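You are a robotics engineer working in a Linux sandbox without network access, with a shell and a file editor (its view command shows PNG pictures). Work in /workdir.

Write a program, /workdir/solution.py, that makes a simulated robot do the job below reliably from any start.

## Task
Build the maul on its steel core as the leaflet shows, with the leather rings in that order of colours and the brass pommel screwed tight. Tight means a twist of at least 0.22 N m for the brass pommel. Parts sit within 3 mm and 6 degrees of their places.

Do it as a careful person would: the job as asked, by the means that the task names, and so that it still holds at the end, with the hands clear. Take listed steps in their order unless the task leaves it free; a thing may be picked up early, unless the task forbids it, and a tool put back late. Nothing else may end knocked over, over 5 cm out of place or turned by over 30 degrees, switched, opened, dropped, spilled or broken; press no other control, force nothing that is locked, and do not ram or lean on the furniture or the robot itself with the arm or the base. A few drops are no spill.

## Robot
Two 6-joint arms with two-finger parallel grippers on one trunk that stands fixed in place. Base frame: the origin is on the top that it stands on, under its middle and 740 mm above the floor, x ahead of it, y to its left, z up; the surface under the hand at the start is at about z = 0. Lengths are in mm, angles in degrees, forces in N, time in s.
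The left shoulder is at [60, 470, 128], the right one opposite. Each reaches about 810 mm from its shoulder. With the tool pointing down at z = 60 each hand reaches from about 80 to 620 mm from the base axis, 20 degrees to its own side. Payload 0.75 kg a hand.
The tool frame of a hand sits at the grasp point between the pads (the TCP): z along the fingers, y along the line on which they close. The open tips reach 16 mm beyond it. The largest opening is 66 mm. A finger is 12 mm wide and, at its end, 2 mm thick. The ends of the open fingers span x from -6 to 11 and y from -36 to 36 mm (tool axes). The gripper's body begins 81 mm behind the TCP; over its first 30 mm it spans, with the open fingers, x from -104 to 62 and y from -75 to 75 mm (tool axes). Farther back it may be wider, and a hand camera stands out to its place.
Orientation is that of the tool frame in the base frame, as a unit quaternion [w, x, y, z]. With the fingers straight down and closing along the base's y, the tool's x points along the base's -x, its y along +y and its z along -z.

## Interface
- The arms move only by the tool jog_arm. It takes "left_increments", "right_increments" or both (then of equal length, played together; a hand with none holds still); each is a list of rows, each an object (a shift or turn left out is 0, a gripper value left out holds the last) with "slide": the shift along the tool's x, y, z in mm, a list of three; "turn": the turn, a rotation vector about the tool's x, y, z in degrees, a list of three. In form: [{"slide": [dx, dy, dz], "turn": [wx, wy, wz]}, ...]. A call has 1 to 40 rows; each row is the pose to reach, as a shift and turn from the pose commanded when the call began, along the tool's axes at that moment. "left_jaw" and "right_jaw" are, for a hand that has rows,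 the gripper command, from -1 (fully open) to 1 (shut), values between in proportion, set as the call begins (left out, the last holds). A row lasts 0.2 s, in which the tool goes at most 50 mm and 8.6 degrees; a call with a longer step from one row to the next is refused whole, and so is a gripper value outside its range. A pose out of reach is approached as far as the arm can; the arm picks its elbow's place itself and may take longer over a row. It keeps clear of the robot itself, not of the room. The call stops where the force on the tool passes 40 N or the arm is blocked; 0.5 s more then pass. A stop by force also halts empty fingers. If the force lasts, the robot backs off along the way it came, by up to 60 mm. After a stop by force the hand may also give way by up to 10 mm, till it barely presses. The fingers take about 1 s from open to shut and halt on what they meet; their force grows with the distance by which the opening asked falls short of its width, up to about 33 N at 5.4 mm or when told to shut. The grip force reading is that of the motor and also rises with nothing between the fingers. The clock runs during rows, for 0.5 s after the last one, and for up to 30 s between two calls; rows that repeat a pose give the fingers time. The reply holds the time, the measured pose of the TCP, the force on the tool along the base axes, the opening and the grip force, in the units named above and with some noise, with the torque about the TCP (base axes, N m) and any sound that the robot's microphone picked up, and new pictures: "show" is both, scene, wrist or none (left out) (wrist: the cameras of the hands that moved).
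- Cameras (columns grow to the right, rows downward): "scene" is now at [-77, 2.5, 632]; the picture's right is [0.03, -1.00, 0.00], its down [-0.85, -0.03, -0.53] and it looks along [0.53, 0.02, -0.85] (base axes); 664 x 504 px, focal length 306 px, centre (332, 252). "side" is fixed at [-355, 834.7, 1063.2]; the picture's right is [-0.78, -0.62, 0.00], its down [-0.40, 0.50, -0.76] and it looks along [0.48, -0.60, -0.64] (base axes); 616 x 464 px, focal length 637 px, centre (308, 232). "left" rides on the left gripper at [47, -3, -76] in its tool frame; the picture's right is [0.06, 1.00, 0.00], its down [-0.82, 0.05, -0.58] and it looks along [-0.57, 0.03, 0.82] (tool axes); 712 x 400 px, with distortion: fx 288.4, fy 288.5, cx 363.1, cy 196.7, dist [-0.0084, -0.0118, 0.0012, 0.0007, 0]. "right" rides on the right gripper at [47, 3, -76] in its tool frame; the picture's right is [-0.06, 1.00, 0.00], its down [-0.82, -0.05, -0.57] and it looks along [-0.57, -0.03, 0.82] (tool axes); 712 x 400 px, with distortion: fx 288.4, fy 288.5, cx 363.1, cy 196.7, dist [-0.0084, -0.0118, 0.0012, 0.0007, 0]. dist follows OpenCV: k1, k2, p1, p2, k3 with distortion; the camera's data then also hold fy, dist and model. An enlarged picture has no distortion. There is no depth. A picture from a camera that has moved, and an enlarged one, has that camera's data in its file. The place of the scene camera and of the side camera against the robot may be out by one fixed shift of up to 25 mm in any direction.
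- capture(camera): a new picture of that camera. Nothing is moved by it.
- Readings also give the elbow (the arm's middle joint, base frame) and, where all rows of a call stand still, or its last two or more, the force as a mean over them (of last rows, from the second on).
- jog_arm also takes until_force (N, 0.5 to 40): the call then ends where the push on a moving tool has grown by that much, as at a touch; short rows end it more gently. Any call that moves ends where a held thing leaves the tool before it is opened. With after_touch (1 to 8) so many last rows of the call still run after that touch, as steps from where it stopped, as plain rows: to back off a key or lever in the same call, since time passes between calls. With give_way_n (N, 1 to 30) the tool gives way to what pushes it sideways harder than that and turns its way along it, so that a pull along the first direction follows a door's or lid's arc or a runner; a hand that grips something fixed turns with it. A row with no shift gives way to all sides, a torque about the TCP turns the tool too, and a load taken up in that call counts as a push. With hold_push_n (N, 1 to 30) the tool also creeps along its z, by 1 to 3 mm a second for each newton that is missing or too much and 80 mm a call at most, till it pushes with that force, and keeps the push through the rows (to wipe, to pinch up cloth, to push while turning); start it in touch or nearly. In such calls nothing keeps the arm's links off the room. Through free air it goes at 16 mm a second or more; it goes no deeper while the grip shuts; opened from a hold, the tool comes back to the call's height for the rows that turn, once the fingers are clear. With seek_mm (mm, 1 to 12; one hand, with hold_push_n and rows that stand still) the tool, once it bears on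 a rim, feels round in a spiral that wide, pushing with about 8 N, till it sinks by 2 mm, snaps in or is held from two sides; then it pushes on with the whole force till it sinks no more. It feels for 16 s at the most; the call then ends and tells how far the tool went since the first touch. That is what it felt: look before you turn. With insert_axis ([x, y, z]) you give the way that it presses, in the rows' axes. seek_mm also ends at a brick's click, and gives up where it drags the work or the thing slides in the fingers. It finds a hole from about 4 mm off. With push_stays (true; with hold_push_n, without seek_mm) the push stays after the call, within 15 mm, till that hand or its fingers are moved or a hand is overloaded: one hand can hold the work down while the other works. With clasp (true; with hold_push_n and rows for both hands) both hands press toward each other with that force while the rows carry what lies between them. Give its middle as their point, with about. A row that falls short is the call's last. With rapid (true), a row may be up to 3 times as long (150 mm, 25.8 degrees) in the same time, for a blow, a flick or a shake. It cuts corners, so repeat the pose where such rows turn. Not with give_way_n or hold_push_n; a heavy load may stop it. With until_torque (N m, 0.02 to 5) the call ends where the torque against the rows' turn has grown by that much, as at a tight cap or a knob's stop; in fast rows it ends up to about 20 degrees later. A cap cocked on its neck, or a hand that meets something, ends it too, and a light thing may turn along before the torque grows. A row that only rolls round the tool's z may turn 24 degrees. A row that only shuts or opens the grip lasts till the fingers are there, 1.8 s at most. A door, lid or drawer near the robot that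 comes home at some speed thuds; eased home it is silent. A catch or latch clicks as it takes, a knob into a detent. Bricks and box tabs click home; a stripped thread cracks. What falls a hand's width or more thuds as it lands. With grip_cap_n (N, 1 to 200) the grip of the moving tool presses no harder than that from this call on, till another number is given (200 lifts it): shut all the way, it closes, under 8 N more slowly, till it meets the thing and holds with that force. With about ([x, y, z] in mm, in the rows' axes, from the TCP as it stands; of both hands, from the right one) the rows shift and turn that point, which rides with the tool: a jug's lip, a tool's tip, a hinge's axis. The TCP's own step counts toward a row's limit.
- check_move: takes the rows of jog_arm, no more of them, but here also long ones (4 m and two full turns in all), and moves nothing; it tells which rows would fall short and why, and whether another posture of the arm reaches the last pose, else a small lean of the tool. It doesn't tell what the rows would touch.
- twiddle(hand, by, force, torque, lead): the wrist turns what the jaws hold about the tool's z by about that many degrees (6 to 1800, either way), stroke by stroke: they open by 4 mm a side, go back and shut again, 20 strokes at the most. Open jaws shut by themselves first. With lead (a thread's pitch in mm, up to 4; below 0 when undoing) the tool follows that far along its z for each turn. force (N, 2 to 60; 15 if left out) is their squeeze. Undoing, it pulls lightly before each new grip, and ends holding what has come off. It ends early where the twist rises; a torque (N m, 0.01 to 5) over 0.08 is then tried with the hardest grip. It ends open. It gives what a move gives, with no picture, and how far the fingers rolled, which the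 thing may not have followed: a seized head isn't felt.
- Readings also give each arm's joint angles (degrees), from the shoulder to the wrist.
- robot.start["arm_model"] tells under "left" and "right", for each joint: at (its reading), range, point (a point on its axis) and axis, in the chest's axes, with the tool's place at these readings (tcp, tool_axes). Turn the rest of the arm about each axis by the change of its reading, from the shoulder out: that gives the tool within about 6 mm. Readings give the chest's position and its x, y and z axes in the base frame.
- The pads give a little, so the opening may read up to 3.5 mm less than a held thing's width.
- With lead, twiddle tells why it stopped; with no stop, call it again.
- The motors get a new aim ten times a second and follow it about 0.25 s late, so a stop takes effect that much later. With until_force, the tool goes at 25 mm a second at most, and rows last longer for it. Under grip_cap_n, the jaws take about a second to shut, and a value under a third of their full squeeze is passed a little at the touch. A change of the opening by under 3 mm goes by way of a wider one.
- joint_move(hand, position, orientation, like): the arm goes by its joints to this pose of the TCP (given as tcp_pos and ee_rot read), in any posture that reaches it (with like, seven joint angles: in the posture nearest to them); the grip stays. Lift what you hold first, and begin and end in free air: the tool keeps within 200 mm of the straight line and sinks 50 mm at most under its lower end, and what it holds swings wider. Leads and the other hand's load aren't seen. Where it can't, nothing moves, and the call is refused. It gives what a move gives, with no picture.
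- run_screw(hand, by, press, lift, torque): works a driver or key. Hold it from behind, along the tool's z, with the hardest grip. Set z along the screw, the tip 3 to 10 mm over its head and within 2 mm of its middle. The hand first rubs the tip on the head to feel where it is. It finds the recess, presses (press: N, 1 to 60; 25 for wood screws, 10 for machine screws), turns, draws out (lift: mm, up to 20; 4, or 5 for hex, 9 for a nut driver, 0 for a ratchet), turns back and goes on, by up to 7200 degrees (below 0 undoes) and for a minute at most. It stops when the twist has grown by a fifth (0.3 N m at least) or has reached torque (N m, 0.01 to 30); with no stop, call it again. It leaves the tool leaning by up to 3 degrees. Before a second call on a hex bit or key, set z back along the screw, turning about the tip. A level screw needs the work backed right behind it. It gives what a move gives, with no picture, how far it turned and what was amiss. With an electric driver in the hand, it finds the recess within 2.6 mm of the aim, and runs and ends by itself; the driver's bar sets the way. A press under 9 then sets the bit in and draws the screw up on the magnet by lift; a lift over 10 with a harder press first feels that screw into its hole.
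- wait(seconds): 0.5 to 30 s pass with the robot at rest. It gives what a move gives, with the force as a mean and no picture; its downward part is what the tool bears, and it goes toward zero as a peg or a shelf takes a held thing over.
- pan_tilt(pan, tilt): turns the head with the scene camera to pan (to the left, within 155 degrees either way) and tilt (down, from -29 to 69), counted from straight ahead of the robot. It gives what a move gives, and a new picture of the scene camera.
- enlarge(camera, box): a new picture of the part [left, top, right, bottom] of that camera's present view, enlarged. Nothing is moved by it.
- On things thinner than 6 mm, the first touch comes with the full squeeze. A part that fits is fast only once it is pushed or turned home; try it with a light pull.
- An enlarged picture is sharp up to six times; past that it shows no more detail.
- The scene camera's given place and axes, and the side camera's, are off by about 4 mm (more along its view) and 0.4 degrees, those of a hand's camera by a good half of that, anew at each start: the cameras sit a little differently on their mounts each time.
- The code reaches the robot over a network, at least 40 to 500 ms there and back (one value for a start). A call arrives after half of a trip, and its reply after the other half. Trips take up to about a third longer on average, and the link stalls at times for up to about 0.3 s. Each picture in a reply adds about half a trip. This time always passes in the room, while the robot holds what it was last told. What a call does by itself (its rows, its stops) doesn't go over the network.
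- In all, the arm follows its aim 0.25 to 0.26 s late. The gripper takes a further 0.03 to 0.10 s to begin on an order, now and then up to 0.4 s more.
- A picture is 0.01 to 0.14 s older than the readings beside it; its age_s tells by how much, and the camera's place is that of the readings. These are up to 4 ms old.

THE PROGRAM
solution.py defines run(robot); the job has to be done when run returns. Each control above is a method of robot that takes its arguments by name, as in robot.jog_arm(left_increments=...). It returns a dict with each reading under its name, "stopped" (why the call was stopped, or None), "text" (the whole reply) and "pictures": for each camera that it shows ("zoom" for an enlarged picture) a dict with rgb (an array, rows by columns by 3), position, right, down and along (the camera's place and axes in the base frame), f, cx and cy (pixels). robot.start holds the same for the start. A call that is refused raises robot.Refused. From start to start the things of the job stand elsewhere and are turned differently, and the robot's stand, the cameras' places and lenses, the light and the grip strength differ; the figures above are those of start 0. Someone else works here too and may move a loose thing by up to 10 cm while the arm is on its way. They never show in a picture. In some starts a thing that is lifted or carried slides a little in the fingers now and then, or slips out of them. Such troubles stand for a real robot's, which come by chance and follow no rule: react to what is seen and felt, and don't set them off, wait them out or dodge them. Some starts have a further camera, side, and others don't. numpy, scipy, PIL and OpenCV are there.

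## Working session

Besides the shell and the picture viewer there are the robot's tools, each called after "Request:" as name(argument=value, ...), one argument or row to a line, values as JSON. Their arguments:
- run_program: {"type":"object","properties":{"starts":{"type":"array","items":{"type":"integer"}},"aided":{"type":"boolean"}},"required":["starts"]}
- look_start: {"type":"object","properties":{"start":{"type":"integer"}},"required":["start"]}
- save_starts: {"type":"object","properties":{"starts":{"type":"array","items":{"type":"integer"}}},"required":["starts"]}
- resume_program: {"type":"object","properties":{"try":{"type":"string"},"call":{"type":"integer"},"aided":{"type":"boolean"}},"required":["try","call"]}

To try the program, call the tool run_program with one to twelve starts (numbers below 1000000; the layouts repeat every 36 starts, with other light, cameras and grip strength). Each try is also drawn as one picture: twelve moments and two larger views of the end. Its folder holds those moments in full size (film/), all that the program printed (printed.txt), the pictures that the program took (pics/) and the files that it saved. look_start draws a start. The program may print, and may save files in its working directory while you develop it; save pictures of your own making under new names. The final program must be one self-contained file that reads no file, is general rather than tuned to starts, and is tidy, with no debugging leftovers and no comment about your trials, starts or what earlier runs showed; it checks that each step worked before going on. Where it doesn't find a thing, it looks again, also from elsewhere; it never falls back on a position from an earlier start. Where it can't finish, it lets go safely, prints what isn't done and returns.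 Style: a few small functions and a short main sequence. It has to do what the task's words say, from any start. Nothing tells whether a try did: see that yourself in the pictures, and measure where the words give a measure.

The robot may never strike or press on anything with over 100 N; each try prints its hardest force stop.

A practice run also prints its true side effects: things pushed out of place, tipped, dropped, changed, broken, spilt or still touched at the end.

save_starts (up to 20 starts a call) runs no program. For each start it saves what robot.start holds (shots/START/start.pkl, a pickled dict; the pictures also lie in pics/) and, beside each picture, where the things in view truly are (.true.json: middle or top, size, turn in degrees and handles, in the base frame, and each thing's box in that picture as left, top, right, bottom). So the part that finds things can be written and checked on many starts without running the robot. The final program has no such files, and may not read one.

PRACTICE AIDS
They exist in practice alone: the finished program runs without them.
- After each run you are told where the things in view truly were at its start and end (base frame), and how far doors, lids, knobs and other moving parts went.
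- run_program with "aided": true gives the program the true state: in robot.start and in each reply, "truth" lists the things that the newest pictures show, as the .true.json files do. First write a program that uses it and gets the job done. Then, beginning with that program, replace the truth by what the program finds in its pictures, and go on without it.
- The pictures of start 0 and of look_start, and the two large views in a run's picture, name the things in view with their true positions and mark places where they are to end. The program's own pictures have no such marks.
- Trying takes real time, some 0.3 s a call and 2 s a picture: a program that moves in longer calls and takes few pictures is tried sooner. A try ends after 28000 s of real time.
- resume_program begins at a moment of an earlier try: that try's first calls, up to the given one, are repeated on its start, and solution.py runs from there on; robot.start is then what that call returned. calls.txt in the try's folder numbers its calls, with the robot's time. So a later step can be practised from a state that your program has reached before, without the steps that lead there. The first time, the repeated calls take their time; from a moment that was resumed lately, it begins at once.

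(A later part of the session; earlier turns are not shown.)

```bash
cd /workdir; d=$(ls -d runs/015*); grep -B1 '^stroke' $d/log.txt | grep -v '^--' | cut -c1-200 | paste - - | cut -c1-170; tail -37 $d/log.txt | cut -c1-200; grep -o "{'name': 'brass pommel[^}]*}" $d/log.txt
```

```text
    435.3 15 [ 2.  -2.6  5.8] [-14.4  13.6  -4.1] [-0.02, -0.16, 0.18] 0.0 P [-16.  17.   9.] -30.0 6 C -90.0 6 [360.0, 5.0]  	stroke 0 True -47.19583971852404
    446.4 15 [ 4.2 -1.2 -2.4] [-15.7  15.4  -9.3] [-0.03, -0.19, 0.16] 0.0 P [-30.  22.   9.] -54.0 9 C -90.0 9 [359.0, 5.0]  	stroke 1 True -47.54024776613555
    457.7 15 [ 4.  -1.5 -1.3] [-17.2  17.4  -9.6] [-0.07, -0.2, 0.21] 0.0 P [-40.  22.   8.] -83.0 11 C -90.0 11 [358.0, 6.0]  	stroke 2 True -48.161636917486746
    469.3 15 [ 3.6 -1.2 -1.6] [-16.7  16.4  -9.2] [-0.05, -0.2, 0.13] 0.0 P [-47.  19.   8.] -108.0 13 C -90.0 13 [358.0, 6.0]  	stroke 3 True -47.638402858797406
    480.9 15 [ 3.7 -2.  -2.5] [-16.   15.6  -8.3] [-0.03, -0.22, 0.16] 0.0 P [-48.  17.   8.] -132.0 13 C -90.0 13 [358.0, 6.0]  	stroke 4 True -47.76370471906624
    493.3 15 [ 4.2 -0.9 -2.8] [-16.4  16.   -7.9] [-0.02, -0.21, 0.14] 0.0 P [-48.  14.   8.] -164.0 13 C -90.0 13 [358.0, 6.0]  	stroke 5 True -48.05235313148715
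    505.5 15 [ 3.6 -0.5 -2.7] [-16.9  15.5  -8.9] [-0.04, -0.21, 0.11] 0.0 P [-49.  10.   8.] 160.0 13 C -90.0 13 [358.0, 6.0]  	stroke 6 True -47.741309299396974
    516.9 15 [ 4.  -1.7 -2.5] [-15.8  17.   -9.3] [-0.03, -0.23, 0.12] 0.0 P [-50.   7.   8.] 127.0 13 C -90.0 13 [358.0, 6.0]  	stroke 7 True -47.55583318533145
    528.2 15 [ 4.1 -0.9 -2. ] [-13.4  14.7  -6.7] [0.02, -0.14, 0.12] 0.0 P [-51.   3.   8.] 95.0 13 C -90.0 13 [358.0, 6.0]  	stroke 8 True -48.353725239845076
    540.8 15 [ 3.4 -2.1 -2.3] [-15.5  16.4  -9.3] [-0.06, -0.21, 0.13] 0.0 P [-51.  -1.   8.] 65.0 13 C -90.0 13 [358.0, 6.0]  	stroke 9 True -48.018338434496314
    552.0 15 [ 2.9 -1.6 -2.8] [-15.2  16.6  -8.2] [-0.07, -0.2, 0.15] 0.0 P [-52.  -5.   8.] 34.0 13 C -90.0 13 [358.0, 6.0]  	stroke 10 True -47.57446810984831
    564.0 15 [ 3.3 -1.  -1.7] [-15.2  16.3  -9.6] [-0.03, -0.21, 0.2] 0.0 P [-54. -14.   7.] 14.0 14 C -90.0 14 [358.0, 6.0]  	stroke 11 True -47.98090106819983
    575.3 15 [ 3.6 -1.7 -1.9] [-15.4  16.2 -10.3] [-0.1, -0.24, 0.23] 0.0 P [-55. -15.   7.] 13.0 15 C -90.0 15 [358.0, 6.0]  	stroke 12 True -47.9021439314685
    586.5 15 [ 3.3 -2.4 -2. ] [-15.4  16.   -8.1] [0.0, -0.22, 0.14] 0.0 P [-55. -16.   7.] 11.0 15 C -90.0 15 [358.0, 6.0]  	stroke 13 True -47.75107381313666
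    597.7 15 [ 3.4 -1.8 -2.2] [-16.4  16.1  -8.1] [-0.06, -0.22, 0.16] 0.0 P [-55. -17.   7.] 10.0 15 C -90.0 15 [358.0, 6.0]  	stroke 14 True -47.69325308502876
    608.9 15 [ 3.5 -1.4 -1.9] [-15.1  16.1  -8.8] [-0.01, -0.18, 0.13] 0.0 P [-56. -17.   6.] 7.0 15 C -90.0 15 [358.0, 6.0]  	stroke 15 True -47.936623933678746
    620.1 15 [ 4.5 -1.1 -1.9] [-15.8  16.8  -8.9] [-0.01, -0.22, 0.16] 0.0 P [-56. -17.   6.] 7.0 15 C -90.0 15 [358.0, 6.0]  	stroke 16 True -47.8561488090851
    632.2 15 [ 4.3 -1.4 -2.1] [-16.1  16.1  -9.3] [-0.05, -0.22, 0.16] 0.0 P [-56. -18.   6.] 5.0 15 C -90.0 15 [358.0, 6.0]  	stroke 17 True -47.97591910462374
    643.4 15 [ 4.4 -0.9 -2.2] [-15.9  16.6  -9.4] [-0.08, -0.2, 0.15] 0.0 P [-56. -18.   6.] 5.0 15 C -90.0 15 [358.0, 6.0]  	stroke 18 True -47.828493818969804
    655.4 15 [ 3.8 -1.4 -2.1] [-14.9  16.   -9.2] [-0.03, -0.2, 0.13] 0.0 P [-56. -18.   6.] 4.0 15 C -90.0 15 [358.0, 6.0]  	stroke 19 True -47.839362608537286
    666.8 15 [ 3.  -1.3 -2.6] [-16.3  16.5  -9.3] [-0.09, -0.23, 0.19] 0.0 P [-56. -18.   6.] 4.0 15 C -90.0 15 [358.0, 6.0]  	stroke 20 True -47.98996773901378
    678.8 15 [ 4.4 -1.7 -2. ] [-16.4  16.9  -8.5] [-0.05, -0.21, 0.15] 0.0 P [-56. -18.   6.] 0.0 15 C -90.0 15 [358.0, 6.0]  	stroke 21 True -47.68896578440528
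    690.6 15 [ 4.3 -1.6 -2.6] [-15.8  17.   -8.5] [-0.02, -0.21, 0.14] 0.0 P [-56. -18.   6.] -2.0 15 C -90.0 15 [358.0, 6.0]  	stroke 22 True -48.21530521569629
    701.8 15 [ 4.2 -1.6 -2.9] [-15.8  16.7  -8.4] [-0.04, -0.18, 0.17] 0.0 P [-56. -18.   6.] -6.0 15 C -90.0 15 [358.0, 6.0]  	stroke 23 True -47.8412392918615
    713.5 15 [ 3.9 -1.5 -2.1] [-14.5  16.9  -8. ] [-0.08, -0.28, 0.22] 0.0 P [-56. -19.   6.] -10.0 15 C -90.0 15 [358.0, 6.0]  	stroke 24 True -48.10788681029564
    725.1 15 [ 4.4 -1.8 -2.3] [-15.8  16.   -8.7] [-0.02, -0.18, 0.09] 0.0 P [-56. -19.   6.] -13.0 15 C -90.0 15 [358.0, 6.0]  	stroke 25 True -48.42339373935863
    736.4 15 [ 4.3 -1.4 -2.4] [-15.9  16.7  -8.7] [-0.06, -0.18, 0.16] 0.0 P [-56. -19.   6.] -13.0 15 C -90.0 15 [358.0, 6.0]  	stroke 26 True -47.511273805047495
    747.7 15 [ 4.4 -1.7 -3.1] [-15.6  15.9  -8.9] [-0.06, -0.24, 0.14] 0.0 P [-56. -19.   6.] -15.0 15 C -90.0 15 [358.0, 6.0]  	stroke 27 True -47.81183963052415
    759.1 15 [ 3.6 -1.9 -2.6] [-16.3  16.2  -9.4] [-0.05, -0.28, 0.17] 0.0 P [-56. -19.   6.] -15.0 15 C -90.0 15 [358.0, 6.0]  	stroke 28 True -48.106509835709375
    770.5 15 [ 4.3 -2.4 -3.7] [-15.7  16.7  -8.7] [-0.07, -0.26, 0.19] 0.0 P [-56. -19.   6.] -15.0 15 C -90.0 15 [358.0, 6.0]  	stroke 29 True -48.54073910237214
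    776.6 14 [ 2.5 -2.5 -1.9] [-6.6 19.3 -7.6] [-0.18, 0.05, -0.09] 48.0 P [-56. -19.   6.] -16.0 15 C -90.0 15 [358.0, 6.0]  
    777.7 1 [ 2.3 -3.6 -7.3] [  7.4 -17.8   3.1] [-0.06, -0.12, 0.0] 48.0 P [-56. -19.   6.] -16.0 15 C -90.0 15 [358.0, 6.0]  
    779.1 1 [ 2.5 -2.5 -7.2] [  7.2 -16.8   2.8] [0.16, 0.18, 0.1] 0.0 P [-56. -19.   6.] -16.0 15 C -90.0 15 [358.0, 6.0]  
    779.9 1 [ 2.4 -3.2 -7.3] [  8.3 -23.5   6.5] [0.28, 0.01, 0.18] 0.0 P [-56. -19.   6.] -16.0 15 C -90.0 15 [358.0, 6.0]  
    780.8 1 [ 2.3 -2.8 -7.7] [  7.1 -16.1   3.5] [0.22, -0.04, 0.08] 0.0 P [-56. -19.   6.] -16.0 15 C -90.0 15 [358.0, 6.0]  
    781.6 1 [ 2.5 -3.1 -7. ] [  9.2 -23.1   6.5] [0.31, 0.01, 0.18] 0.0 P [-56. -19.   6.] -16.0 15 C -90.0 15 [358.0, 6.0]  
    782.4 1 [ 3.1 -2.2 -6.8] [  8.6 -21.3   5.8] [0.27, 0.01, 0.13] 0.0 P [-56. -19.   6.] -16.0 15 C -90.0 15 [358.0, 6.0]  
    783.3 1 [ 2.9 -2.7 -7.1] [  9.6 -21.5   5.3] [0.28, 0.0, 0.14] 0.0 P [-56. -19.   6.] -16.0 15 C -90.0 15 [358.0, 6.0]  
    784.1 1 [ 3.4 -3.  -7.2] [  9.2 -21.5   5.3] [0.29, 0.01, 0.15] 0.0 P [-56. -19.   6.] -16.0 15 C -90.0 15 [358.0, 6.0]  
    784.9 1 [ 3.7 -3.2 -6.1] [  9.6 -22.2   5.2] [0.33, 0.04, 0.13] 0.0 P [-56. -19.   6.] -16.0 15 C -90.0 15 [358.0, 6.0]  
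    785.8 1 [ 2.7 -3.4 -5.5] [ 10.3 -21.6   6.3] [0.29, 0.06, 0.17] 0.0 P [-56. -19.   6.] -16.0 15 C -90.0 15 [358.0, 6.0]  
    786.6 1 [ 3.  -3.3 -5.8] [  8.9 -20.6   5.7] [0.28, 0.06, 0.1] 0.0 P [-56. -19.   6.] -16.0 15 C -90.0 15 [358.0, 6.0]  
    787.5 1 [ 3.5 -2.5 -5.2] [  8.7 -20.5   5.4] [0.33, 0.07, 0.11] 0.0 P [-56. -19.   6.] -16.0 15 C -90.0 15 [358.0, 6.0]  
    788.3 1 [ 3.8 -2.8 -5.5] [  8.8 -20.6   5.7] [0.35, 0.07, 0.09] 0.0 P [-56. -19.   6.] -16.0 15 C -90.0 15 [358.0, 6.0]  
    789.1 1 [ 3.6 -2.6 -6.1] [  6.6 -14.7   2.7] [0.29, 0.04, 0.05] 0.0 P [-56. -19.   6.] -16.0 15 C -90.0 15 [358.0, 6.0]  
    790.0 1 [ 3.3 -3.2 -6. ] [ 10.8 -20.1   5.4] [0.34, 0.09, 0.08] 0.0 P [-56. -19.   6.] -16.0 15 C -90.0 15 [358.0, 6.0]  
    790.8 1 [ 3.4 -3.4 -7.2] [ 10.9 -20.8   5. ] [0.3, 0.1, 0.06] 0.0 P [-56. -19.   6.] -16.0 15 C -90.0 15 [358.0, 6.0]  
    791.7 1 [ 3.6 -3.  -7.6] [ 4.7 -9.8 -2.2] [-0.22, -0.23, -0.03] 0.0 P [-56. -19.   6.] -16.0 15 C -90.0 15 [358.0, 6.0]  
    792.5 1 [ 2.7 -3.1 -6.5] [ 10.8 -20.1   5.7] [0.32, 0.07, 0.06] 0.0 P [-56. -19.   6.] -16.0 15 C -90.0 15 [358.0, 6.0]  
    793.3 1 [ 2.7 -2.8 -6.8] [ 3.3 -6.9 -2.7] [-0.21, -0.23, -0.01] 0.0 P [-56. -19.   6.] -16.0 15 C -90.0 15 [358.0, 6.0]  
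    794.2 1 [ 3.8 -2.2 -6.5] [ 10.8 -20.1   4.6] [0.36, 0.11, 0.07] 0.0 P [-56. -19.   6.] -16.0 15 C -90.0 15 [358.0, 6.0]  
    795.0 1 [ 2.7 -2.2 -6.4] [ 4.4 -6.4 -2.5] [-0.22, -0.23, 0.02] 0.0 P [-56. -19.   6.] -16.0 15 C -90.0 15 [358.0, 6.0]  
    795.8 1 [ 2.3 -1.5 -5.3] [-3.8  4.7 -8.6] [-0.18, -0.19, 0.04] 0.0 P [-56. -19.   6.] -16.0 15 C -90.0 15 [358.0, 6.0]  
    796.6 1 [ 3.2 -1.5  0.3] [-7.5  8.7 -7.5] [-0.2, -0.25, 0.05] 0.0 P [-56. -19.   6.] -16.0 15 C -90.0 15 [358.0, 6.0]  
    797.5 1 [ 2.9 -1.6  2.3] [-10.5  14.7  -7.8] [-0.17, -0.27, 0.02] 0.0 P [-56. -19.   6.] -16.0 15 C -90.0 15 [358.0, 6.0]  
    798.4 1 [ 4.2 -1.7 -1.8] [-11.3  16.1  -8.1] [-0.16, -0.26, 0.05] 0.0 P [-56. -19.   6.] -16.0 15 C -90.0 15 [358.0, 6.0]  
    799.2 1 [ 4.  -2.2 -1.5] [-8.5 11.  -4.1] [-0.11, -0.18, 0.06] 0.0 P [-56. -19.   6.] -16.0 15 C -90.0 15 [358.0, 6.0]  
    800.0 1 [ 3.5 -1.7 -2.8] [-11.5  15.   -8.1] [-0.19, -0.28, 0.09] 0.0 P [-56. -19.   6.] -16.0 15 C -90.0 15 [358.0, 6.0]  
    800.8 1 [ 4.3 -1.8 -2.9] [-12.5  14.2  -7.5] [-0.18, -0.24, 0.08] 0.0 P [-56. -19.   6.] -16.0 15 C -90.0 15 [358.0, 6.0]  
    801.7 1 [ 4.3 -1.8 -2.1] [-11.8  14.7  -6.5] [-0.14, -0.24, 0.11] 0.0 P [-56. -19.   6.] -16.0 15 C -90.0 15 [358.0, 6.0]  
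    802.7 1 [ 4.3 -2.5 -2.1] [-12.3  14.5  -7.7] [-0.19, -0.17, 0.1] 0.0 P [-56. -19.   6.] -16.0 15 C -90.0 15 [358.0, 6.0]  
    803.5 1 [ 4.8 -2.5 -2.4] [-12.2  15.1  -7.7] [-0.15, -0.23, 0.11] 0.0 P [-56. -19.   6.] -16.0 15 C -90.0 15 [358.0, 6.0]  
    804.4 1 [ 4.6 -2.4 -2.4] [-12.3  13.7  -7.6] [-0.11, -0.23, 0.12] 0.0 P [-56. -19.   6.] -16.0 15 C -90.0 15 [358.0, 6.0]  
    805.2 1 [ 4.4 -2.4 -2.4] [-13.2  16.2  -8.9] [-0.15, -0.27, 0.12] 0.0 P [-56. -19.   6.] -16.0 15 C -90.0 15 [358.0, 6.0]  
    806.0 1 [ 4.3 -2.1 -3. ] [-13.5  15.6  -7.7] [-0.1, -0.25, 0.15] 0.0 P [-56. -19.   6.] -16.0 15 C -90.0 15 [358.0, 6.0]  
    806.9 1 [ 4.7 -1.9 -2. ] [-14.5  14.4  -8.2] [-0.11, -0.24, 0.11] 0.0 P [-56. -19.   6.] -16.0 15 C -90.0 15 [358.0, 6.0]  
    808.3 1 [ 4.8 -2.1 -2.1] [-7.6  8.1 -1.8] [0.13, -0.01, -0.01] 48.0 P [-56. -19.   6.] -16.0 15 C -90.0 15 [358.0, 6.0]  
{'name': 'brass pommel', 'centre': [304.0, -14.0, 237.0], 'size': [37.0, 36.0, 22.0], 'yaw': -15.0, 'tilt': 15, 'foot_top_z': [220.0, 255.0]}
```

```bash
cd /workdir && ls && ls src dev runs && wc -l src/*.py dev/*.py && cat src/10_base.py src/20_shapes.py
```

```text
dev
pics
runs
shots
solution.py
src
start0
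tmp
dev:
a1.py
a2.py
a3.py
aid.py
dv.py
e1.py
e2.py
e3.py
ed.py
fake.py
geom.py
kin0.py
lib0.py
mont.py
prof.py
t1.py
vis0.py

runs:
002_start0
003_start1
003_start2
003_start3
003_start37
004_start3
004_start6
005_start3
006_start3
006_start6
007_start3
008_start3
009_start2
009_start3
010_start3
011_start3
012_start3
013_start3
014_start3
015_start3

src:
10_base.py
20_shapes.py
30_view.py
40_arm.py
42_hand.py
60_work.py
   76 src/10_base.py
   98 src/20_shapes.py
  114 src/30_view.py
   26 src/40_arm.py
  193 src/42_hand.py
  175 src/60_work.py
   15 dev/a1.py
    2 dev/a2.py
    9 dev/a3.py
   27 dev/aid.py
   25 dev/dv.py
   45 dev/e1.py
   23 dev/e2.py
   47 dev/e3.py
    4 dev/ed.py
   14 dev/fake.py
   33 dev/geom.py
   19 dev/kin0.py
   52 dev/lib0.py
   15 dev/mont.py
   41 dev/prof.py
   39 dev/t1.py
   71 dev/vis0.py
 1163 total
"""Builds the stacked leather maul on its steel core.

The head camera reads the leaflet and finds the parts. A hand takes each part,
centres it over the core with two cameras and slides it down. The pommel is
screwed on in strokes round the core. Lengths are in mm, angles in degrees.
"""
import itertools
from dataclasses import dataclass, replace

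import cv2
import numpy as np
from scipy.optimize import linear_sum_assignment
from scipy.spatial.transform import Rotation

norm, inv = np.linalg.norm, np.linalg.inv
UP = np.array([0.0, 0.0, 1.0])


class Setback(Exception):
    """A step did not work out."""


# ---------------------------------------------------------------- geometry

def unit(v):
    return v / (norm(v, axis=-1, keepdims=True) + 1e-12)


def frame(place=(0, 0, 0), turn=(0, 0, 0)):
    """4 x 4 poses from places and rotation vectors."""
    place, turn = np.broadcast_arrays(np.asarray(place, float), np.asarray(turn, float))
    pose = np.tile(np.eye(4), place.shape[:-1] + (1, 1))
    turns = Rotation.from_rotvec(np.radians(turn).reshape(-1, 3))
    pose[..., :3, :3] = turns.as_matrix().reshape(turn.shape + (3,))
    pose[..., :3, 3] = place
    return pose


def spin(axis, angle):
    return frame(turn=np.multiply.outer(angle, np.eye(3)["xyz".index(axis)]))


def at(pose):
    return pose[..., :3, 3]


def axis_of(pose):
    return pose[..., :3, 2]


def turn_of(pose):
    return Rotation.from_matrix(pose[..., :3, :3]).as_rotvec(degrees=True)


def carry(pose, points):
    """Points given in the pose's axes, in base axes."""
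    return points @ np.swapaxes(pose[..., :3, :3], -1, -2) + at(pose)[..., None, :]


def nudge(pose, shift=(0, 0, 0), turn=(0, 0, 0)):
    """The pose turned about its own origin and shifted, both in base axes."""
    return frame(at(pose) + shift, turn) @ frame(-at(pose)) @ pose


def between(start, goal, shares):
    return nudge(start, np.outer(shares, at(goal) - at(start)), np.outer(shares, turn_of(goal @ inv(start))))


def swing(a, b):
    """The shortest turn from direction a to direction b."""
    normal = np.cross(a, b)
    return unit(normal) * np.degrees(np.arctan2(norm(normal), a @ b))


def bearing(v):
    return np.degrees(np.arctan2(v[..., 1], v[..., 0]))


# ------------------------------------------------------------------ shapes

class Turned:
    """A round part: its profile as (radius, height) from below, and its bore."""

    def __init__(self, name, profile, bores=(0, 0), either_way=False):
        self.name, self.bores, self.either_way = name, bores, either_way
        self.profile = np.array(profile, float)
        self.radius, self.half = self.profile.max(axis=0)
        sides = np.diff(self.profile, axis=0)
        self.normals = np.vstack([(0, -1), unit(sides[:, ::-1] * (1, -1)), (0, 1)])

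    def edges(self, eye, count):
        """Points and directions of the edges seen from eye, in the part's axes."""
        angle = (np.arange(count) + 0.5) * 2 * np.pi / count
        out = np.c_[np.cos(angle), np.sin(angle), 0 * angle]
        along = out[:, [1, 0, 2]] * (-1, 1, 0)
        corners = np.vstack([self.profile[:1], self.profile])
        level = (self.normals * (corners - (0, eye[2]))).sum(axis=1)
        facing = np.outer(self.normals[:, 0], out @ eye) > level[:, None]
        found = []
        for i, (r, z) in enumerate(self.profile):
            sharp = self.normals[i] @ self.normals[i + 1] < 0.92
            seen = facing[i] | facing[i + 1] if sharp else facing[i] ^ facing[i + 1]
            if i or self.bores[0]:
                found.append((r * out[seen] + z * UP, along[seen]))
        for end in (0, -1):
            if self.bores[end] and facing[end, 0]:
                found.append((self.bores[end] * out[::2] + self.profile[end, 1] * UP, along[::2]))
        for i, (low, high) in enumerate(zip(self.profile, self.profile[1:]), 1):
            cosine = level[i] / (self.normals[i, 0] * norm(eye[:2]) + 1e-9)
            steps = round(norm(high - low) * count / (5 * max(self.radius, 10)))
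            if abs(cosine) < 1 and steps:
                for a in np.arctan2(eye[1], eye[0]) + np.arccos(cosine) * np.array([-1, 1]):
                    plane = np.array([(np.cos(a), np.sin(a), 0), UP])
                    found.append(line(low @ plane, high @ plane, steps))
        return [np.vstack(column) for column in zip(*found)]

    def distance(self, points):
        beside = np.hypot(points[..., 0], points[..., 1]) - self.radius
        beyond = np.maximum(points[..., 2] - self.half, self.profile[0, 1] - points[..., 2])
        return np.where((beside > 0) & (beyond > 0), np.hypot(beside, beyond), np.maximum(beside, beyond))


class Wire:
    """A thing known by its straight edges, given as chains of corners."""

    def __init__(self, name, *chains, box=None):
        self.name, self.box = name, box
        self.lines = [pair for chain in chains for pair in itertools.pairwise(np.array(chain, float))]

    def edges(self, eye, count):
        return [np.vstack(column) for column in zip(*(line(a, b, count // 2) for a, b in self.lines))]

    def distance(self, points):
        return np.maximum(self.box[0] - points, points - self.box[1]).max(axis=-1)


def line(a, b, count):
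    share = (np.arange(count)[:, None] + 0.5) / count
    return a + share * (b - a), np.tile(unit(b - a), (count, 1))


@dataclass(eq=False)
class Thing:
    shape: object
    pose: np.ndarray
    score: float = 0.0
    colour: np.ndarray = None
    doubt: np.ndarray = None


HEAD = Turned("head", [(25, -35), (27, -33), (27, 33), (25, 35)], (5.7, 5.7), True)
GUARD = Turned("brass guard", [(22, -7), (22, 1), (16.5, 7)], (6, 6))
RING = Turned("leather ring", [(16.5, -8.5), (16.5, 8.5)], (6, 6), True)
FERRULE = Turned("ferrule", [(17, -5), (17, 5)], (6, 6), True)
POMMEL = Turned("brass pommel", [(16, -11.2), (18.1, -9.2), (18.1, 2.7), (16, 6.6), (14.3, 8.2), (10.5, 10), (3, 11.2)],
                (4.5, 0))
FINGER_EDGES = [(12, 44.5, -4), (7, 39.3, 16)], [(7, 33.2, 16), (-2, 33.2, 16), (-10, 35.7, -4)]
FINGERS = Wire("fingertips", *(np.multiply(chain, (1, side, 1)) for chain in FINGER_EDGES for side in (-1, 1)))
BOARD = Wire("board", [(-110, -300, 0), (110, -300, 0), (110, 300, 0), (-110, 300, 0), (-110, -300, 0)],
             box=np.array([(-110, -300, -12), (110, 300, 0)]))
LEAFLET = Wire("leaflet", [(-210, 0, 0), (210, 0, 0), (210, 297, 0), (-210, 297, 0), (-210, 0, 0)],
               box=np.array([(-210, -20, -150), (210, 297, 0)]))
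GRIPPER = Wire("gripper", box=np.array([(-110, -77, -240), (64, 77, 16)]))
BOARD_TOP, SEAT, TIP_HEIGHT = 12, 23, 231


def core_end(length):
    """So much of the core's upper end."""
    profile = [(r, z) for r, z in ((5, -17.8), (3.9, -13.8), (3.9, -2.3), (3, 0)) if z > 1 - length]
    return Turned("core", [(profile[0][0], -length)] + profile)


def column(place, radius, top):
    return Thing(Turned("column", [(radius, -top), (radius, 0)]), frame((place[0], place[1], top)))
```

```bash
cd /workdir && cat src/30_view.py src/40_arm.py
```

```text
# ------------------------------------------------------------------ seeing

class View:
    """A picture, the pose of its camera and its colour gradients."""

    def __init__(self, rgb, pose, focal, centre):
        self.rgb, self.pose, self.focal, self.centre = rgb, pose, focal, np.asarray(centre)
        self.size = np.array(rgb.shape[1::-1])
        tone = cv2.GaussianBlur(rgb.astype(np.float32), (0, 0), 0.9)
        self.slopes = [cv2.Sobel(tone, -1, *way) / 8 for way in ((1, 0), (0, 1))]
        self.light = cv2.blur(tone, (5, 5)) + 40

    def shrunk(self, factor):
        rgb = cv2.resize(self.rgb, None, fx=factor, fy=factor, interpolation=cv2.INTER_AREA)
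        return View(rgb, self.pose, self.focal * factor, self.centre * factor)

    def depth(self, points):
        return (points - at(self.pose)) @ axis_of(self.pose)

    def pixels(self, points):
        local = (points - at(self.pose)) @ self.pose[:3, :3]
        return self.centre - 0.5 + self.focal * local[..., :2] / np.maximum(local[..., 2:], 1)

    def colours(self, points):
        return sample(self.rgb, self.pixels(points))

    def outline(self, thing, count=60):
        """The thing's edge points in this picture, their pixels and their normals there."""
        points, ways = thing.shape.edges(carry(inv(thing.pose), at(self.pose))[0], count)
        points, ahead = carry(thing.pose, points), carry(thing.pose, points + 0.1 * ways)
        pixels = self.pixels(points)
        normals = unit(self.pixels(ahead) - pixels)[:, ::-1] * (-1, 1)
        return points, pixels, normals

    def contrast(self, pixels, normals, light):
        """From 0 to 1, how clear an edge crosses each pixel square to its normal."""
        du, dv = (sample(slope, pixels) / light for slope in self.slopes)
        nu, nv = normals[..., :1].astype(np.float32), normals[..., 1:].astype(np.float32)
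        excess = np.maximum(norm(du * nu + dv * nv, axis=-1) - 1.5 * norm(du * nv - dv * nu, axis=-1), 0)
        return excess / (excess + 0.015)


def sample(image, pixels):
    grid = pixels.astype(np.float32).reshape(len(pixels), -1, 2)
    return cv2.remap(image, grid, None, cv2.INTER_LINEAR).reshape(*pixels.shape[:-1], -1)


def search(view, guesses, reach, grain):
    """Each guess slid across the picture to its best match, best first.

    reach is how far it may slide and grain the size of a step, both in mm.
    """
    depth = view.depth(at(guesses[0].pose))
    view = view.shrunk(min(1, depth / view.focal / grain))
    span = int(reach * view.focal / depth) + 1
    grid = np.dstack(np.meshgrid(*map(np.arange, view.size)))
    angles = np.arange(12) * np.pi / 12
    maps = np.array([np.pad(view.contrast(grid, np.array([np.cos(a), np.sin(a)]), 2 * view.light), 2 * span + 1) for a in angles])
    windows = np.lib.stride_tricks.sliding_window_view(maps, (2 * span + 1,) * 2, axis=(1, 2))
    found = []
    for guess in guesses:
        _, pixels, normals = view.outline(guess, 32)
        u, v = np.clip(np.round(pixels) + span + 1, 0, view.size + 2 * span + 1).astype(int).T
        scores = windows[np.round(bearing(normals) / 15).astype(int) % 12, v, u].mean(axis=0)
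        _, score, _, best = cv2.minMaxLoc(scores)
        shift = view.pose[:3, :2] @ (np.array(best) - span) * view.depth(at(guess.pose)) / view.focal
        found.append(replace(guess, pose=nudge(guess.pose, shift), score=score))
    return sorted(found, key=lambda thing: -thing.score)


def edge_offsets(view, thing, reach):
    """For each edge point: its pixel's rates with the pose, the offset to the nearest edge, and a weight."""
    points, pixels, normals = view.outline(thing)
    steps = np.linspace(-reach, reach, 25)
    light = np.maximum(sample(view.light, pixels[:, None]), 40)
    contrast = view.contrast(pixels[:, None] + steps[:, None] * normals[:, None], normals[:, None], light)
    peaks = contrast[:, 1:-1] * (contrast[:, 1:-1] >= np.maximum(contrast[:, 2:], contrast[:, :-2]))
    peaks *= np.exp(-0.7 * (steps[1:-1] / reach) ** 2)
    offsets = steps[1 + peaks.argmax(axis=1)]
    moves = [*np.eye(3), *(np.radians(np.cross(a, points - at(thing.pose))) for a in np.eye(3))]
    rates = np.array([((view.pixels(points + 0.01 * m) - pixels) * normals).sum(axis=1) * 100 for m in moves]).T
    inside = ((pixels > 0) & (pixels < view.size)).all(axis=1)
    return rates[inside], offsets[inside], peaks.max(axis=1)[inside]


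def fit(views, thing, slack=(20, 20, 20, 20, 20, 20), reaches=(8, 6, 4, 3, 2, 2)):
    """The thing moved until its outline lies on the edges in all views.

    slack is the doubt in its given place (mm) and turn (degrees), along the base axes.
    """
    stiffness, total = 3 / np.square(slack), np.zeros(6)
    for reach in reaches:
        rates, offsets, weights = map(np.concatenate, zip(*(edge_offsets(v, thing, reach) for v in views)))
        step = np.zeros(6)
        for spread in reach / np.array([1.5, 2, 3]):
            trust = weights / (1 + ((offsets - rates @ step) / spread) ** 2) ** 2
            doubt = inv(rates.T * trust @ rates + np.diag(stiffness))
            step = doubt @ (rates.T * trust @ offsets - stiffness * total)
        total += step
        score = weights[abs(offsets - rates @ step) < 1.2].sum() / max(len(weights), 40)
        thing = replace(thing, pose=nudge(thing.pose, step[:3], step[3:]), score=score, doubt=3 * doubt)
    return thing


def best(things):
    return max(things, key=lambda thing: thing.score)


def at_depths(view, thing, shifts):
    """Copies of the thing, moved along the line of sight."""
    sight = unit(at(thing.pose) - at(view.pose))
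    return [replace(thing, pose=nudge(thing.pose, sight * shift)) for shift in shifts]


# -------------------------------------------------------------------- arms

UPPER_ARM, FOREARM, WRIST_TO_TCP, ELBOW_KINK = 305.9, 300.0, 199.75, 11.23


def arm_pose(shoulder, joints):
    """The tool's pose at these joint angles."""
    q = np.moveaxis(joints, -1, 0)
    return (frame(shoulder) @ spin("z", q[0]) @ spin("y", q[1] + ELBOW_KINK) @ frame(UPPER_ARM * UP)
            @ spin("y", q[2] - ELBOW_KINK) @ frame(FOREARM * UP)
            @ spin("z", q[3]) @ spin("y", q[4]) @ spin("z", q[5]) @ frame(WRIST_TO_TCP * UP))


def arm_joints(shoulder, pose):
    """The joint angles for this tool pose, elbow up; beyond its reach the arm is straight."""
    wrist = at(pose) - WRIST_TO_TCP * axis_of(pose) - shoulder
    cosine = ((wrist ** 2).sum(axis=-1) - UPPER_ARM ** 2 - FOREARM ** 2) / (2 * UPPER_ARM * FOREARM)
    bend = np.arccos(np.clip(cosine, -1, 1))
    lean = (np.arctan2(norm(wrist[..., :2], axis=-1), wrist[..., 2])
            - np.arctan2(FOREARM * np.sin(bend), UPPER_ARM + FOREARM * np.cos(bend)))
    rest = inv(spin("z", bearing(wrist)) @ spin("y", np.degrees(lean + bend))) @ pose
    return np.stack([bearing(wrist), np.degrees(lean) - ELBOW_KINK, np.degrees(bend) + ELBOW_KINK,
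                     bearing(axis_of(rest)), np.degrees(np.arccos(np.clip(rest[..., 2, 2], -1, 1))),
                     bearing(rest[..., 2, :2] * (-1, 1))], axis=-1)
```

```bash
cd /workdir && cat src/42_hand.py
```

```text
JOINT_RANGE = np.array([(-150, -60, 30, -140, 12, -165), (150, 65, 168, 140, 120, 165)])
FRICTION = np.array([(-0.13, -1.15, -0.75, -0.2, -0.45, -0.2),  # by how much a joint trails its aim, either way
                     (0.13, 0.8, 0.2, 0.2, 0.05, 0.2)])
DROOP = np.array([0, 0.2, 0, 0, 2.3, 0])
OPEN, PAD = 66, np.array([2.5, 0, 4])


def grid(xs, ys, zs):
    return np.array(list(itertools.product(xs, ys, zs)), float)


def hand_hull(opening):
    """Points on the skin of a hand, in its tool axes."""
    parts = [grid((-24, 0, 24), np.linspace(-77, 77, 9), (-80, -108)),
             grid((-35, 0, 35), (-35, 0, 35), (-130, -160, -190, -220)),
             grid((44, 64), (-11, 11), (-94, -80)), grid([55], (-11, 11), [-71])]
    parts += [grid([x], (-22, 0, 22), [z]) for x, z in
              ((-36, -84), (-42, -112), (-60, -112), (-78, -102), (-97, -90), (-112, -118), (-75, -140))]
    for back in (0, 8, 16, 28, 41, 56, 71, 86):
        wide, outer = min(6 + 0.31 * back, 28), opening / 2 + min(3 + 0.35 * back, 26)
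        inner = opening / 2 + 0.1 * back
        parts.append(grid(PAD[0] + np.array([-wide, 0, wide]), (-outer, -inner, inner, outer), [16 - back]))
    return np.vstack(parts)


def camera_pose(picture):
    pose = np.eye(4)
    pose[:3] = np.transpose([picture[key] for key in ("right", "down", "along", "position")])
    return pose


class Rig:
    """The robot and its newest readings."""

    def __init__(self, robot):
        self.robot, self.readings = robot, dict(robot.start)

    def call(self, control, **arguments):
        reply = getattr(self.robot, control)(**arguments)
        self.readings.update(reply)
        return reply

    def close_up(self, camera, pose, fix, point, radius):
        """An enlarged view of all within radius of the point. fix takes the camera's given pose to its true one."""
        lens = self.robot.start["pictures"][camera]
        size = np.array(lens["rgb"].shape[1::-1])
        local = carry(inv(fix @ pose), point)[0]
        half = size / 2 * np.clip(2 * radius * lens["f"] / abs(local[2]) / size[1], 1 / 6, 1)
        middle = np.clip((lens["cx"], lens["cy"]) + lens["f"] * local[:2] / local[2], half, size - half)
        zoom = self.call("enlarge", camera=camera, box=np.r_[middle - half, middle + half].tolist())["pictures"]["zoom"]
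        return View(zoom["rgb"], fix @ camera_pose(zoom), zoom["f"], (zoom["cx"], zoom["cy"]))


class Head:
    """The scene camera. It truly sits off its given place by shift."""

    def __init__(self, rig):
        self.rig, self.shift = rig, np.zeros(3)
        self.given, self.aim = camera_pose(rig.readings["pictures"]["scene"]), None

    def turn(self, pan, tilt):
        if self.aim != (pan, tilt):
            self.aim = pan, tilt
            self.given = camera_pose(self.rig.call("pan_tilt", pan=pan, tilt=tilt)["pictures"]["scene"])

    def look(self, point, radius):
        return self.rig.close_up("scene", self.given, frame(self.shift), point, radius)


class Hand:
    """One arm. Its joints truly stand off their readings by sag, which it learns from what it sees."""

    def __init__(self, rig, side):
        self.rig, self.side, self.sign = rig, side, 1 if side == "left" else -1
        self.shoulder = np.add(rig.readings["chest position"], rig.readings["arm_model"][side]["point"][1])
        self.sag, self.opening = DROOP, OPEN
        self.lens = inv(self.read_pose()) @ camera_pose(rig.readings["pictures"][side])
        self.lens_fix = np.eye(4)
        self.aim_afresh()
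        if np.allclose(self.aim[:3, :3], np.diag([-1, 1, -1]), atol=0.03):
            self.aim[:3, :3] = np.diag([-1, 1, -1])

    def aim_afresh(self):
        self.aim, self.plan = self.read_pose(), self.joints(self.read_pose())
        self.lead, self.bias = FRICTION.mean(axis=0), np.zeros((2, 3))

    def reading(self, name):
        return np.array(self.rig.readings[f"{self.side}_{name}"])

    def read_pose(self):
        joints = np.delete(self.reading("joint angles"), 2) * (-self.sign, 1, 1, -self.sign, 1, -self.sign)
        pose = arm_pose(self.shoulder, joints)
        return nudge(pose, self.reading("tcp_pos") - at(pose))

    def joints(self, pose=None):
        return self.joints(self.read_pose()) + self.sag if pose is None else arm_joints(self.shoulder, pose)

    def pose(self, joints=None):
        return arm_pose(self.shoulder, self.joints() if joints is None else joints)

    def look(self, point, radius):
        read = self.read_pose()
        return self.rig.close_up(self.side, read @ self.lens, self.pose() @ self.lens_fix @ inv(read), point, radius)

    def play(self, path, opening=None, **options):
        """Runs through these joint angles, each joint aimed ahead by its friction. Tells whether it got through."""
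        aims = [self.aim]
        for joints in np.subtract(path, self.sag):
            self.lead, self.plan = np.clip(self.lead + 4 * (joints - self.plan), *FRICTION), joints
            step = inv(aims[-1]) @ nudge(self.pose(joints + self.lead), *self.bias)
            count = int(max(norm(at(step)) / 49, norm(turn_of(step)) / 8.3)) + 1
            aims += [aims[-1] @ frame(at(step) * k / count, turn_of(step) * k / count) for k in range(1, count + 1)]
        if opening is not None:
            self.opening, options[f"{self.side}_jaw"] = opening, float(1 - 2 * opening / OPEN)
        for first in range(1, len(aims), 40):
            steps = inv(self.aim) @ np.array(aims[first:first + 40])
            rows = [{"slide": at(step).tolist(), "turn": turn_of(step).tolist()} for step in steps]
            if self.rig.call("jog_arm", **{f"{self.side}_increments": rows}, **options)["stopped"]:
                self.aim_afresh()
                return False
            self.aim = self.aim @ steps[-1]
        return True

    def planned(self):
        return self.pose(self.plan + self.sag)

    def slide(self, goal, step=15, **options):
        start = self.planned()
        count = int(max(norm(at(goal) - at(start)), 5 * norm(turn_of(goal @ inv(start)))) / step) + 1
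        return self.play(self.joints(between(start, goal, np.arange(1, count + 1) / count)), **options)

    def settle(self, goal, within=0.6, stages=(0.5, 0.75, 0.9)):
        """Closes in on the goal in ever shorter steps, each aimed further by what the last fell short."""
        for stage in between(self.planned(), goal, [*stages, 1, 1, 1]):
            if not self.slide(stage, 8):
                return False
            if norm((at(goal) - at(self.pose())) / within) < 1:
                return True
            self.bias[0] += np.clip(0.9 * (at(stage) - at(self.pose())), -5, 5)
            if norm(at(goal) - at(stage)) > 4:
                self.bias[1] += 0.8 * turn_of(stage @ inv(self.pose()))
        return norm((at(goal) - at(self.pose())) / within) < 2

    def grip(self, opening, **options):
        """Opens or shuts the fingers where the hand is. Returns the width between them."""
        self.opening, options[f"{self.side}_jaw"] = opening, float(1 - 2 * opening / OPEN)
        self.rig.call("jog_arm", **{f"{self.side}_increments": [{"slide": [0, 0, 0]}]}, **options)
        return float(self.reading("gripper_width"))

    def clearance(self, joints, hull, obstacles):
        """How far the hand and forearm stay from all obstacles; below 0 also where a joint is out of range."""
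        poses = self.pose(joints)
        elbow = frame(self.shoulder) @ spin("z", joints[..., 0]) @ spin("y", joints[..., 1] + ELBOW_KINK)
        elbow, wrist = carry(elbow, UPPER_ARM * UP[None]), carry(poses, -WRIST_TO_TCP * UP[None])
        points = np.concatenate([carry(poses, hull), wrist + np.linspace(0, 1, 12)[:, None] * (elbow - wrist)], -2)
        margins = np.r_[np.clip(0.08 * (16 - hull[:, 2]), 0, 12), [45] * 12]
        gaps = points[..., 2]
        for thing in obstacles:
            gaps = np.minimum(gaps, thing.shape.distance((points - at(thing.pose)) @ thing.pose[:3, :3]))
        in_range = ((joints > JOINT_RANGE[0]) & (joints < JOINT_RANGE[1])).all(axis=-1)
        return np.where(in_range, (gaps - margins).min(axis=-1), -99)

    def travel(self, goal, obstacles, hull=None, pace=2, **options):
        """Goes to the goal by the shortest detour that keeps clear of the obstacles."""
        hull = hand_hull(OPEN) if hull is None else hull
        start, end = self.plan + self.sag, self.joints(goal)
        rng = np.random.default_rng(0)
        vias = (start + rng.uniform(0, 1, (400, 1)) * (end - start)
                + rng.normal(0, (12, 15, 15, 8, 15, 8), (400, 6)) * np.linspace(0, 2, 400)[:, None])
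        choice = (-np.inf, None)
        for via in vias[self.clearance(vias, hull, obstacles) > 0][:120]:
            path = np.vstack([self.by_joints(start, via), self.by_joints(via, end)])
            gaps = self.clearance(np.clip(path, *JOINT_RANGE + [[0.1], [-0.1]]), hull, obstacles)
            rise = 3 * np.arange(len(path))
            spare = (gaps - np.minimum(20, np.minimum(gaps[0] + rise, gaps[-1] + rise[::-1]))).min()
            choice = max(choice, (spare, path), key=lambda entry: entry[0])
            if spare > -2:
                break
        if choice[0] < -12:
            raise Setback(f"the {self.side} hand finds no clear way")
        path, self.bias = choice[1], self.bias / 2
        if not self.play([path[0], *path[pace:-2:pace], *path[-2:]], **options):
            if pace == 1:
                raise Setback(f"the {self.side} hand is held up")
            self.travel(goal, obstacles, hull, 1, **options)

    def by_joints(self, start, end):
        poses = self.pose(np.linspace(start, end, 6))
        steps = inv(poses[:-1]) @ poses[1:]
        count = int(5 * max(norm(at(steps), axis=1).max() / 18, norm(turn_of(steps), axis=1).max() / 3.6)) + 1
        return np.linspace(start, end, count + 1)[1:]
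```

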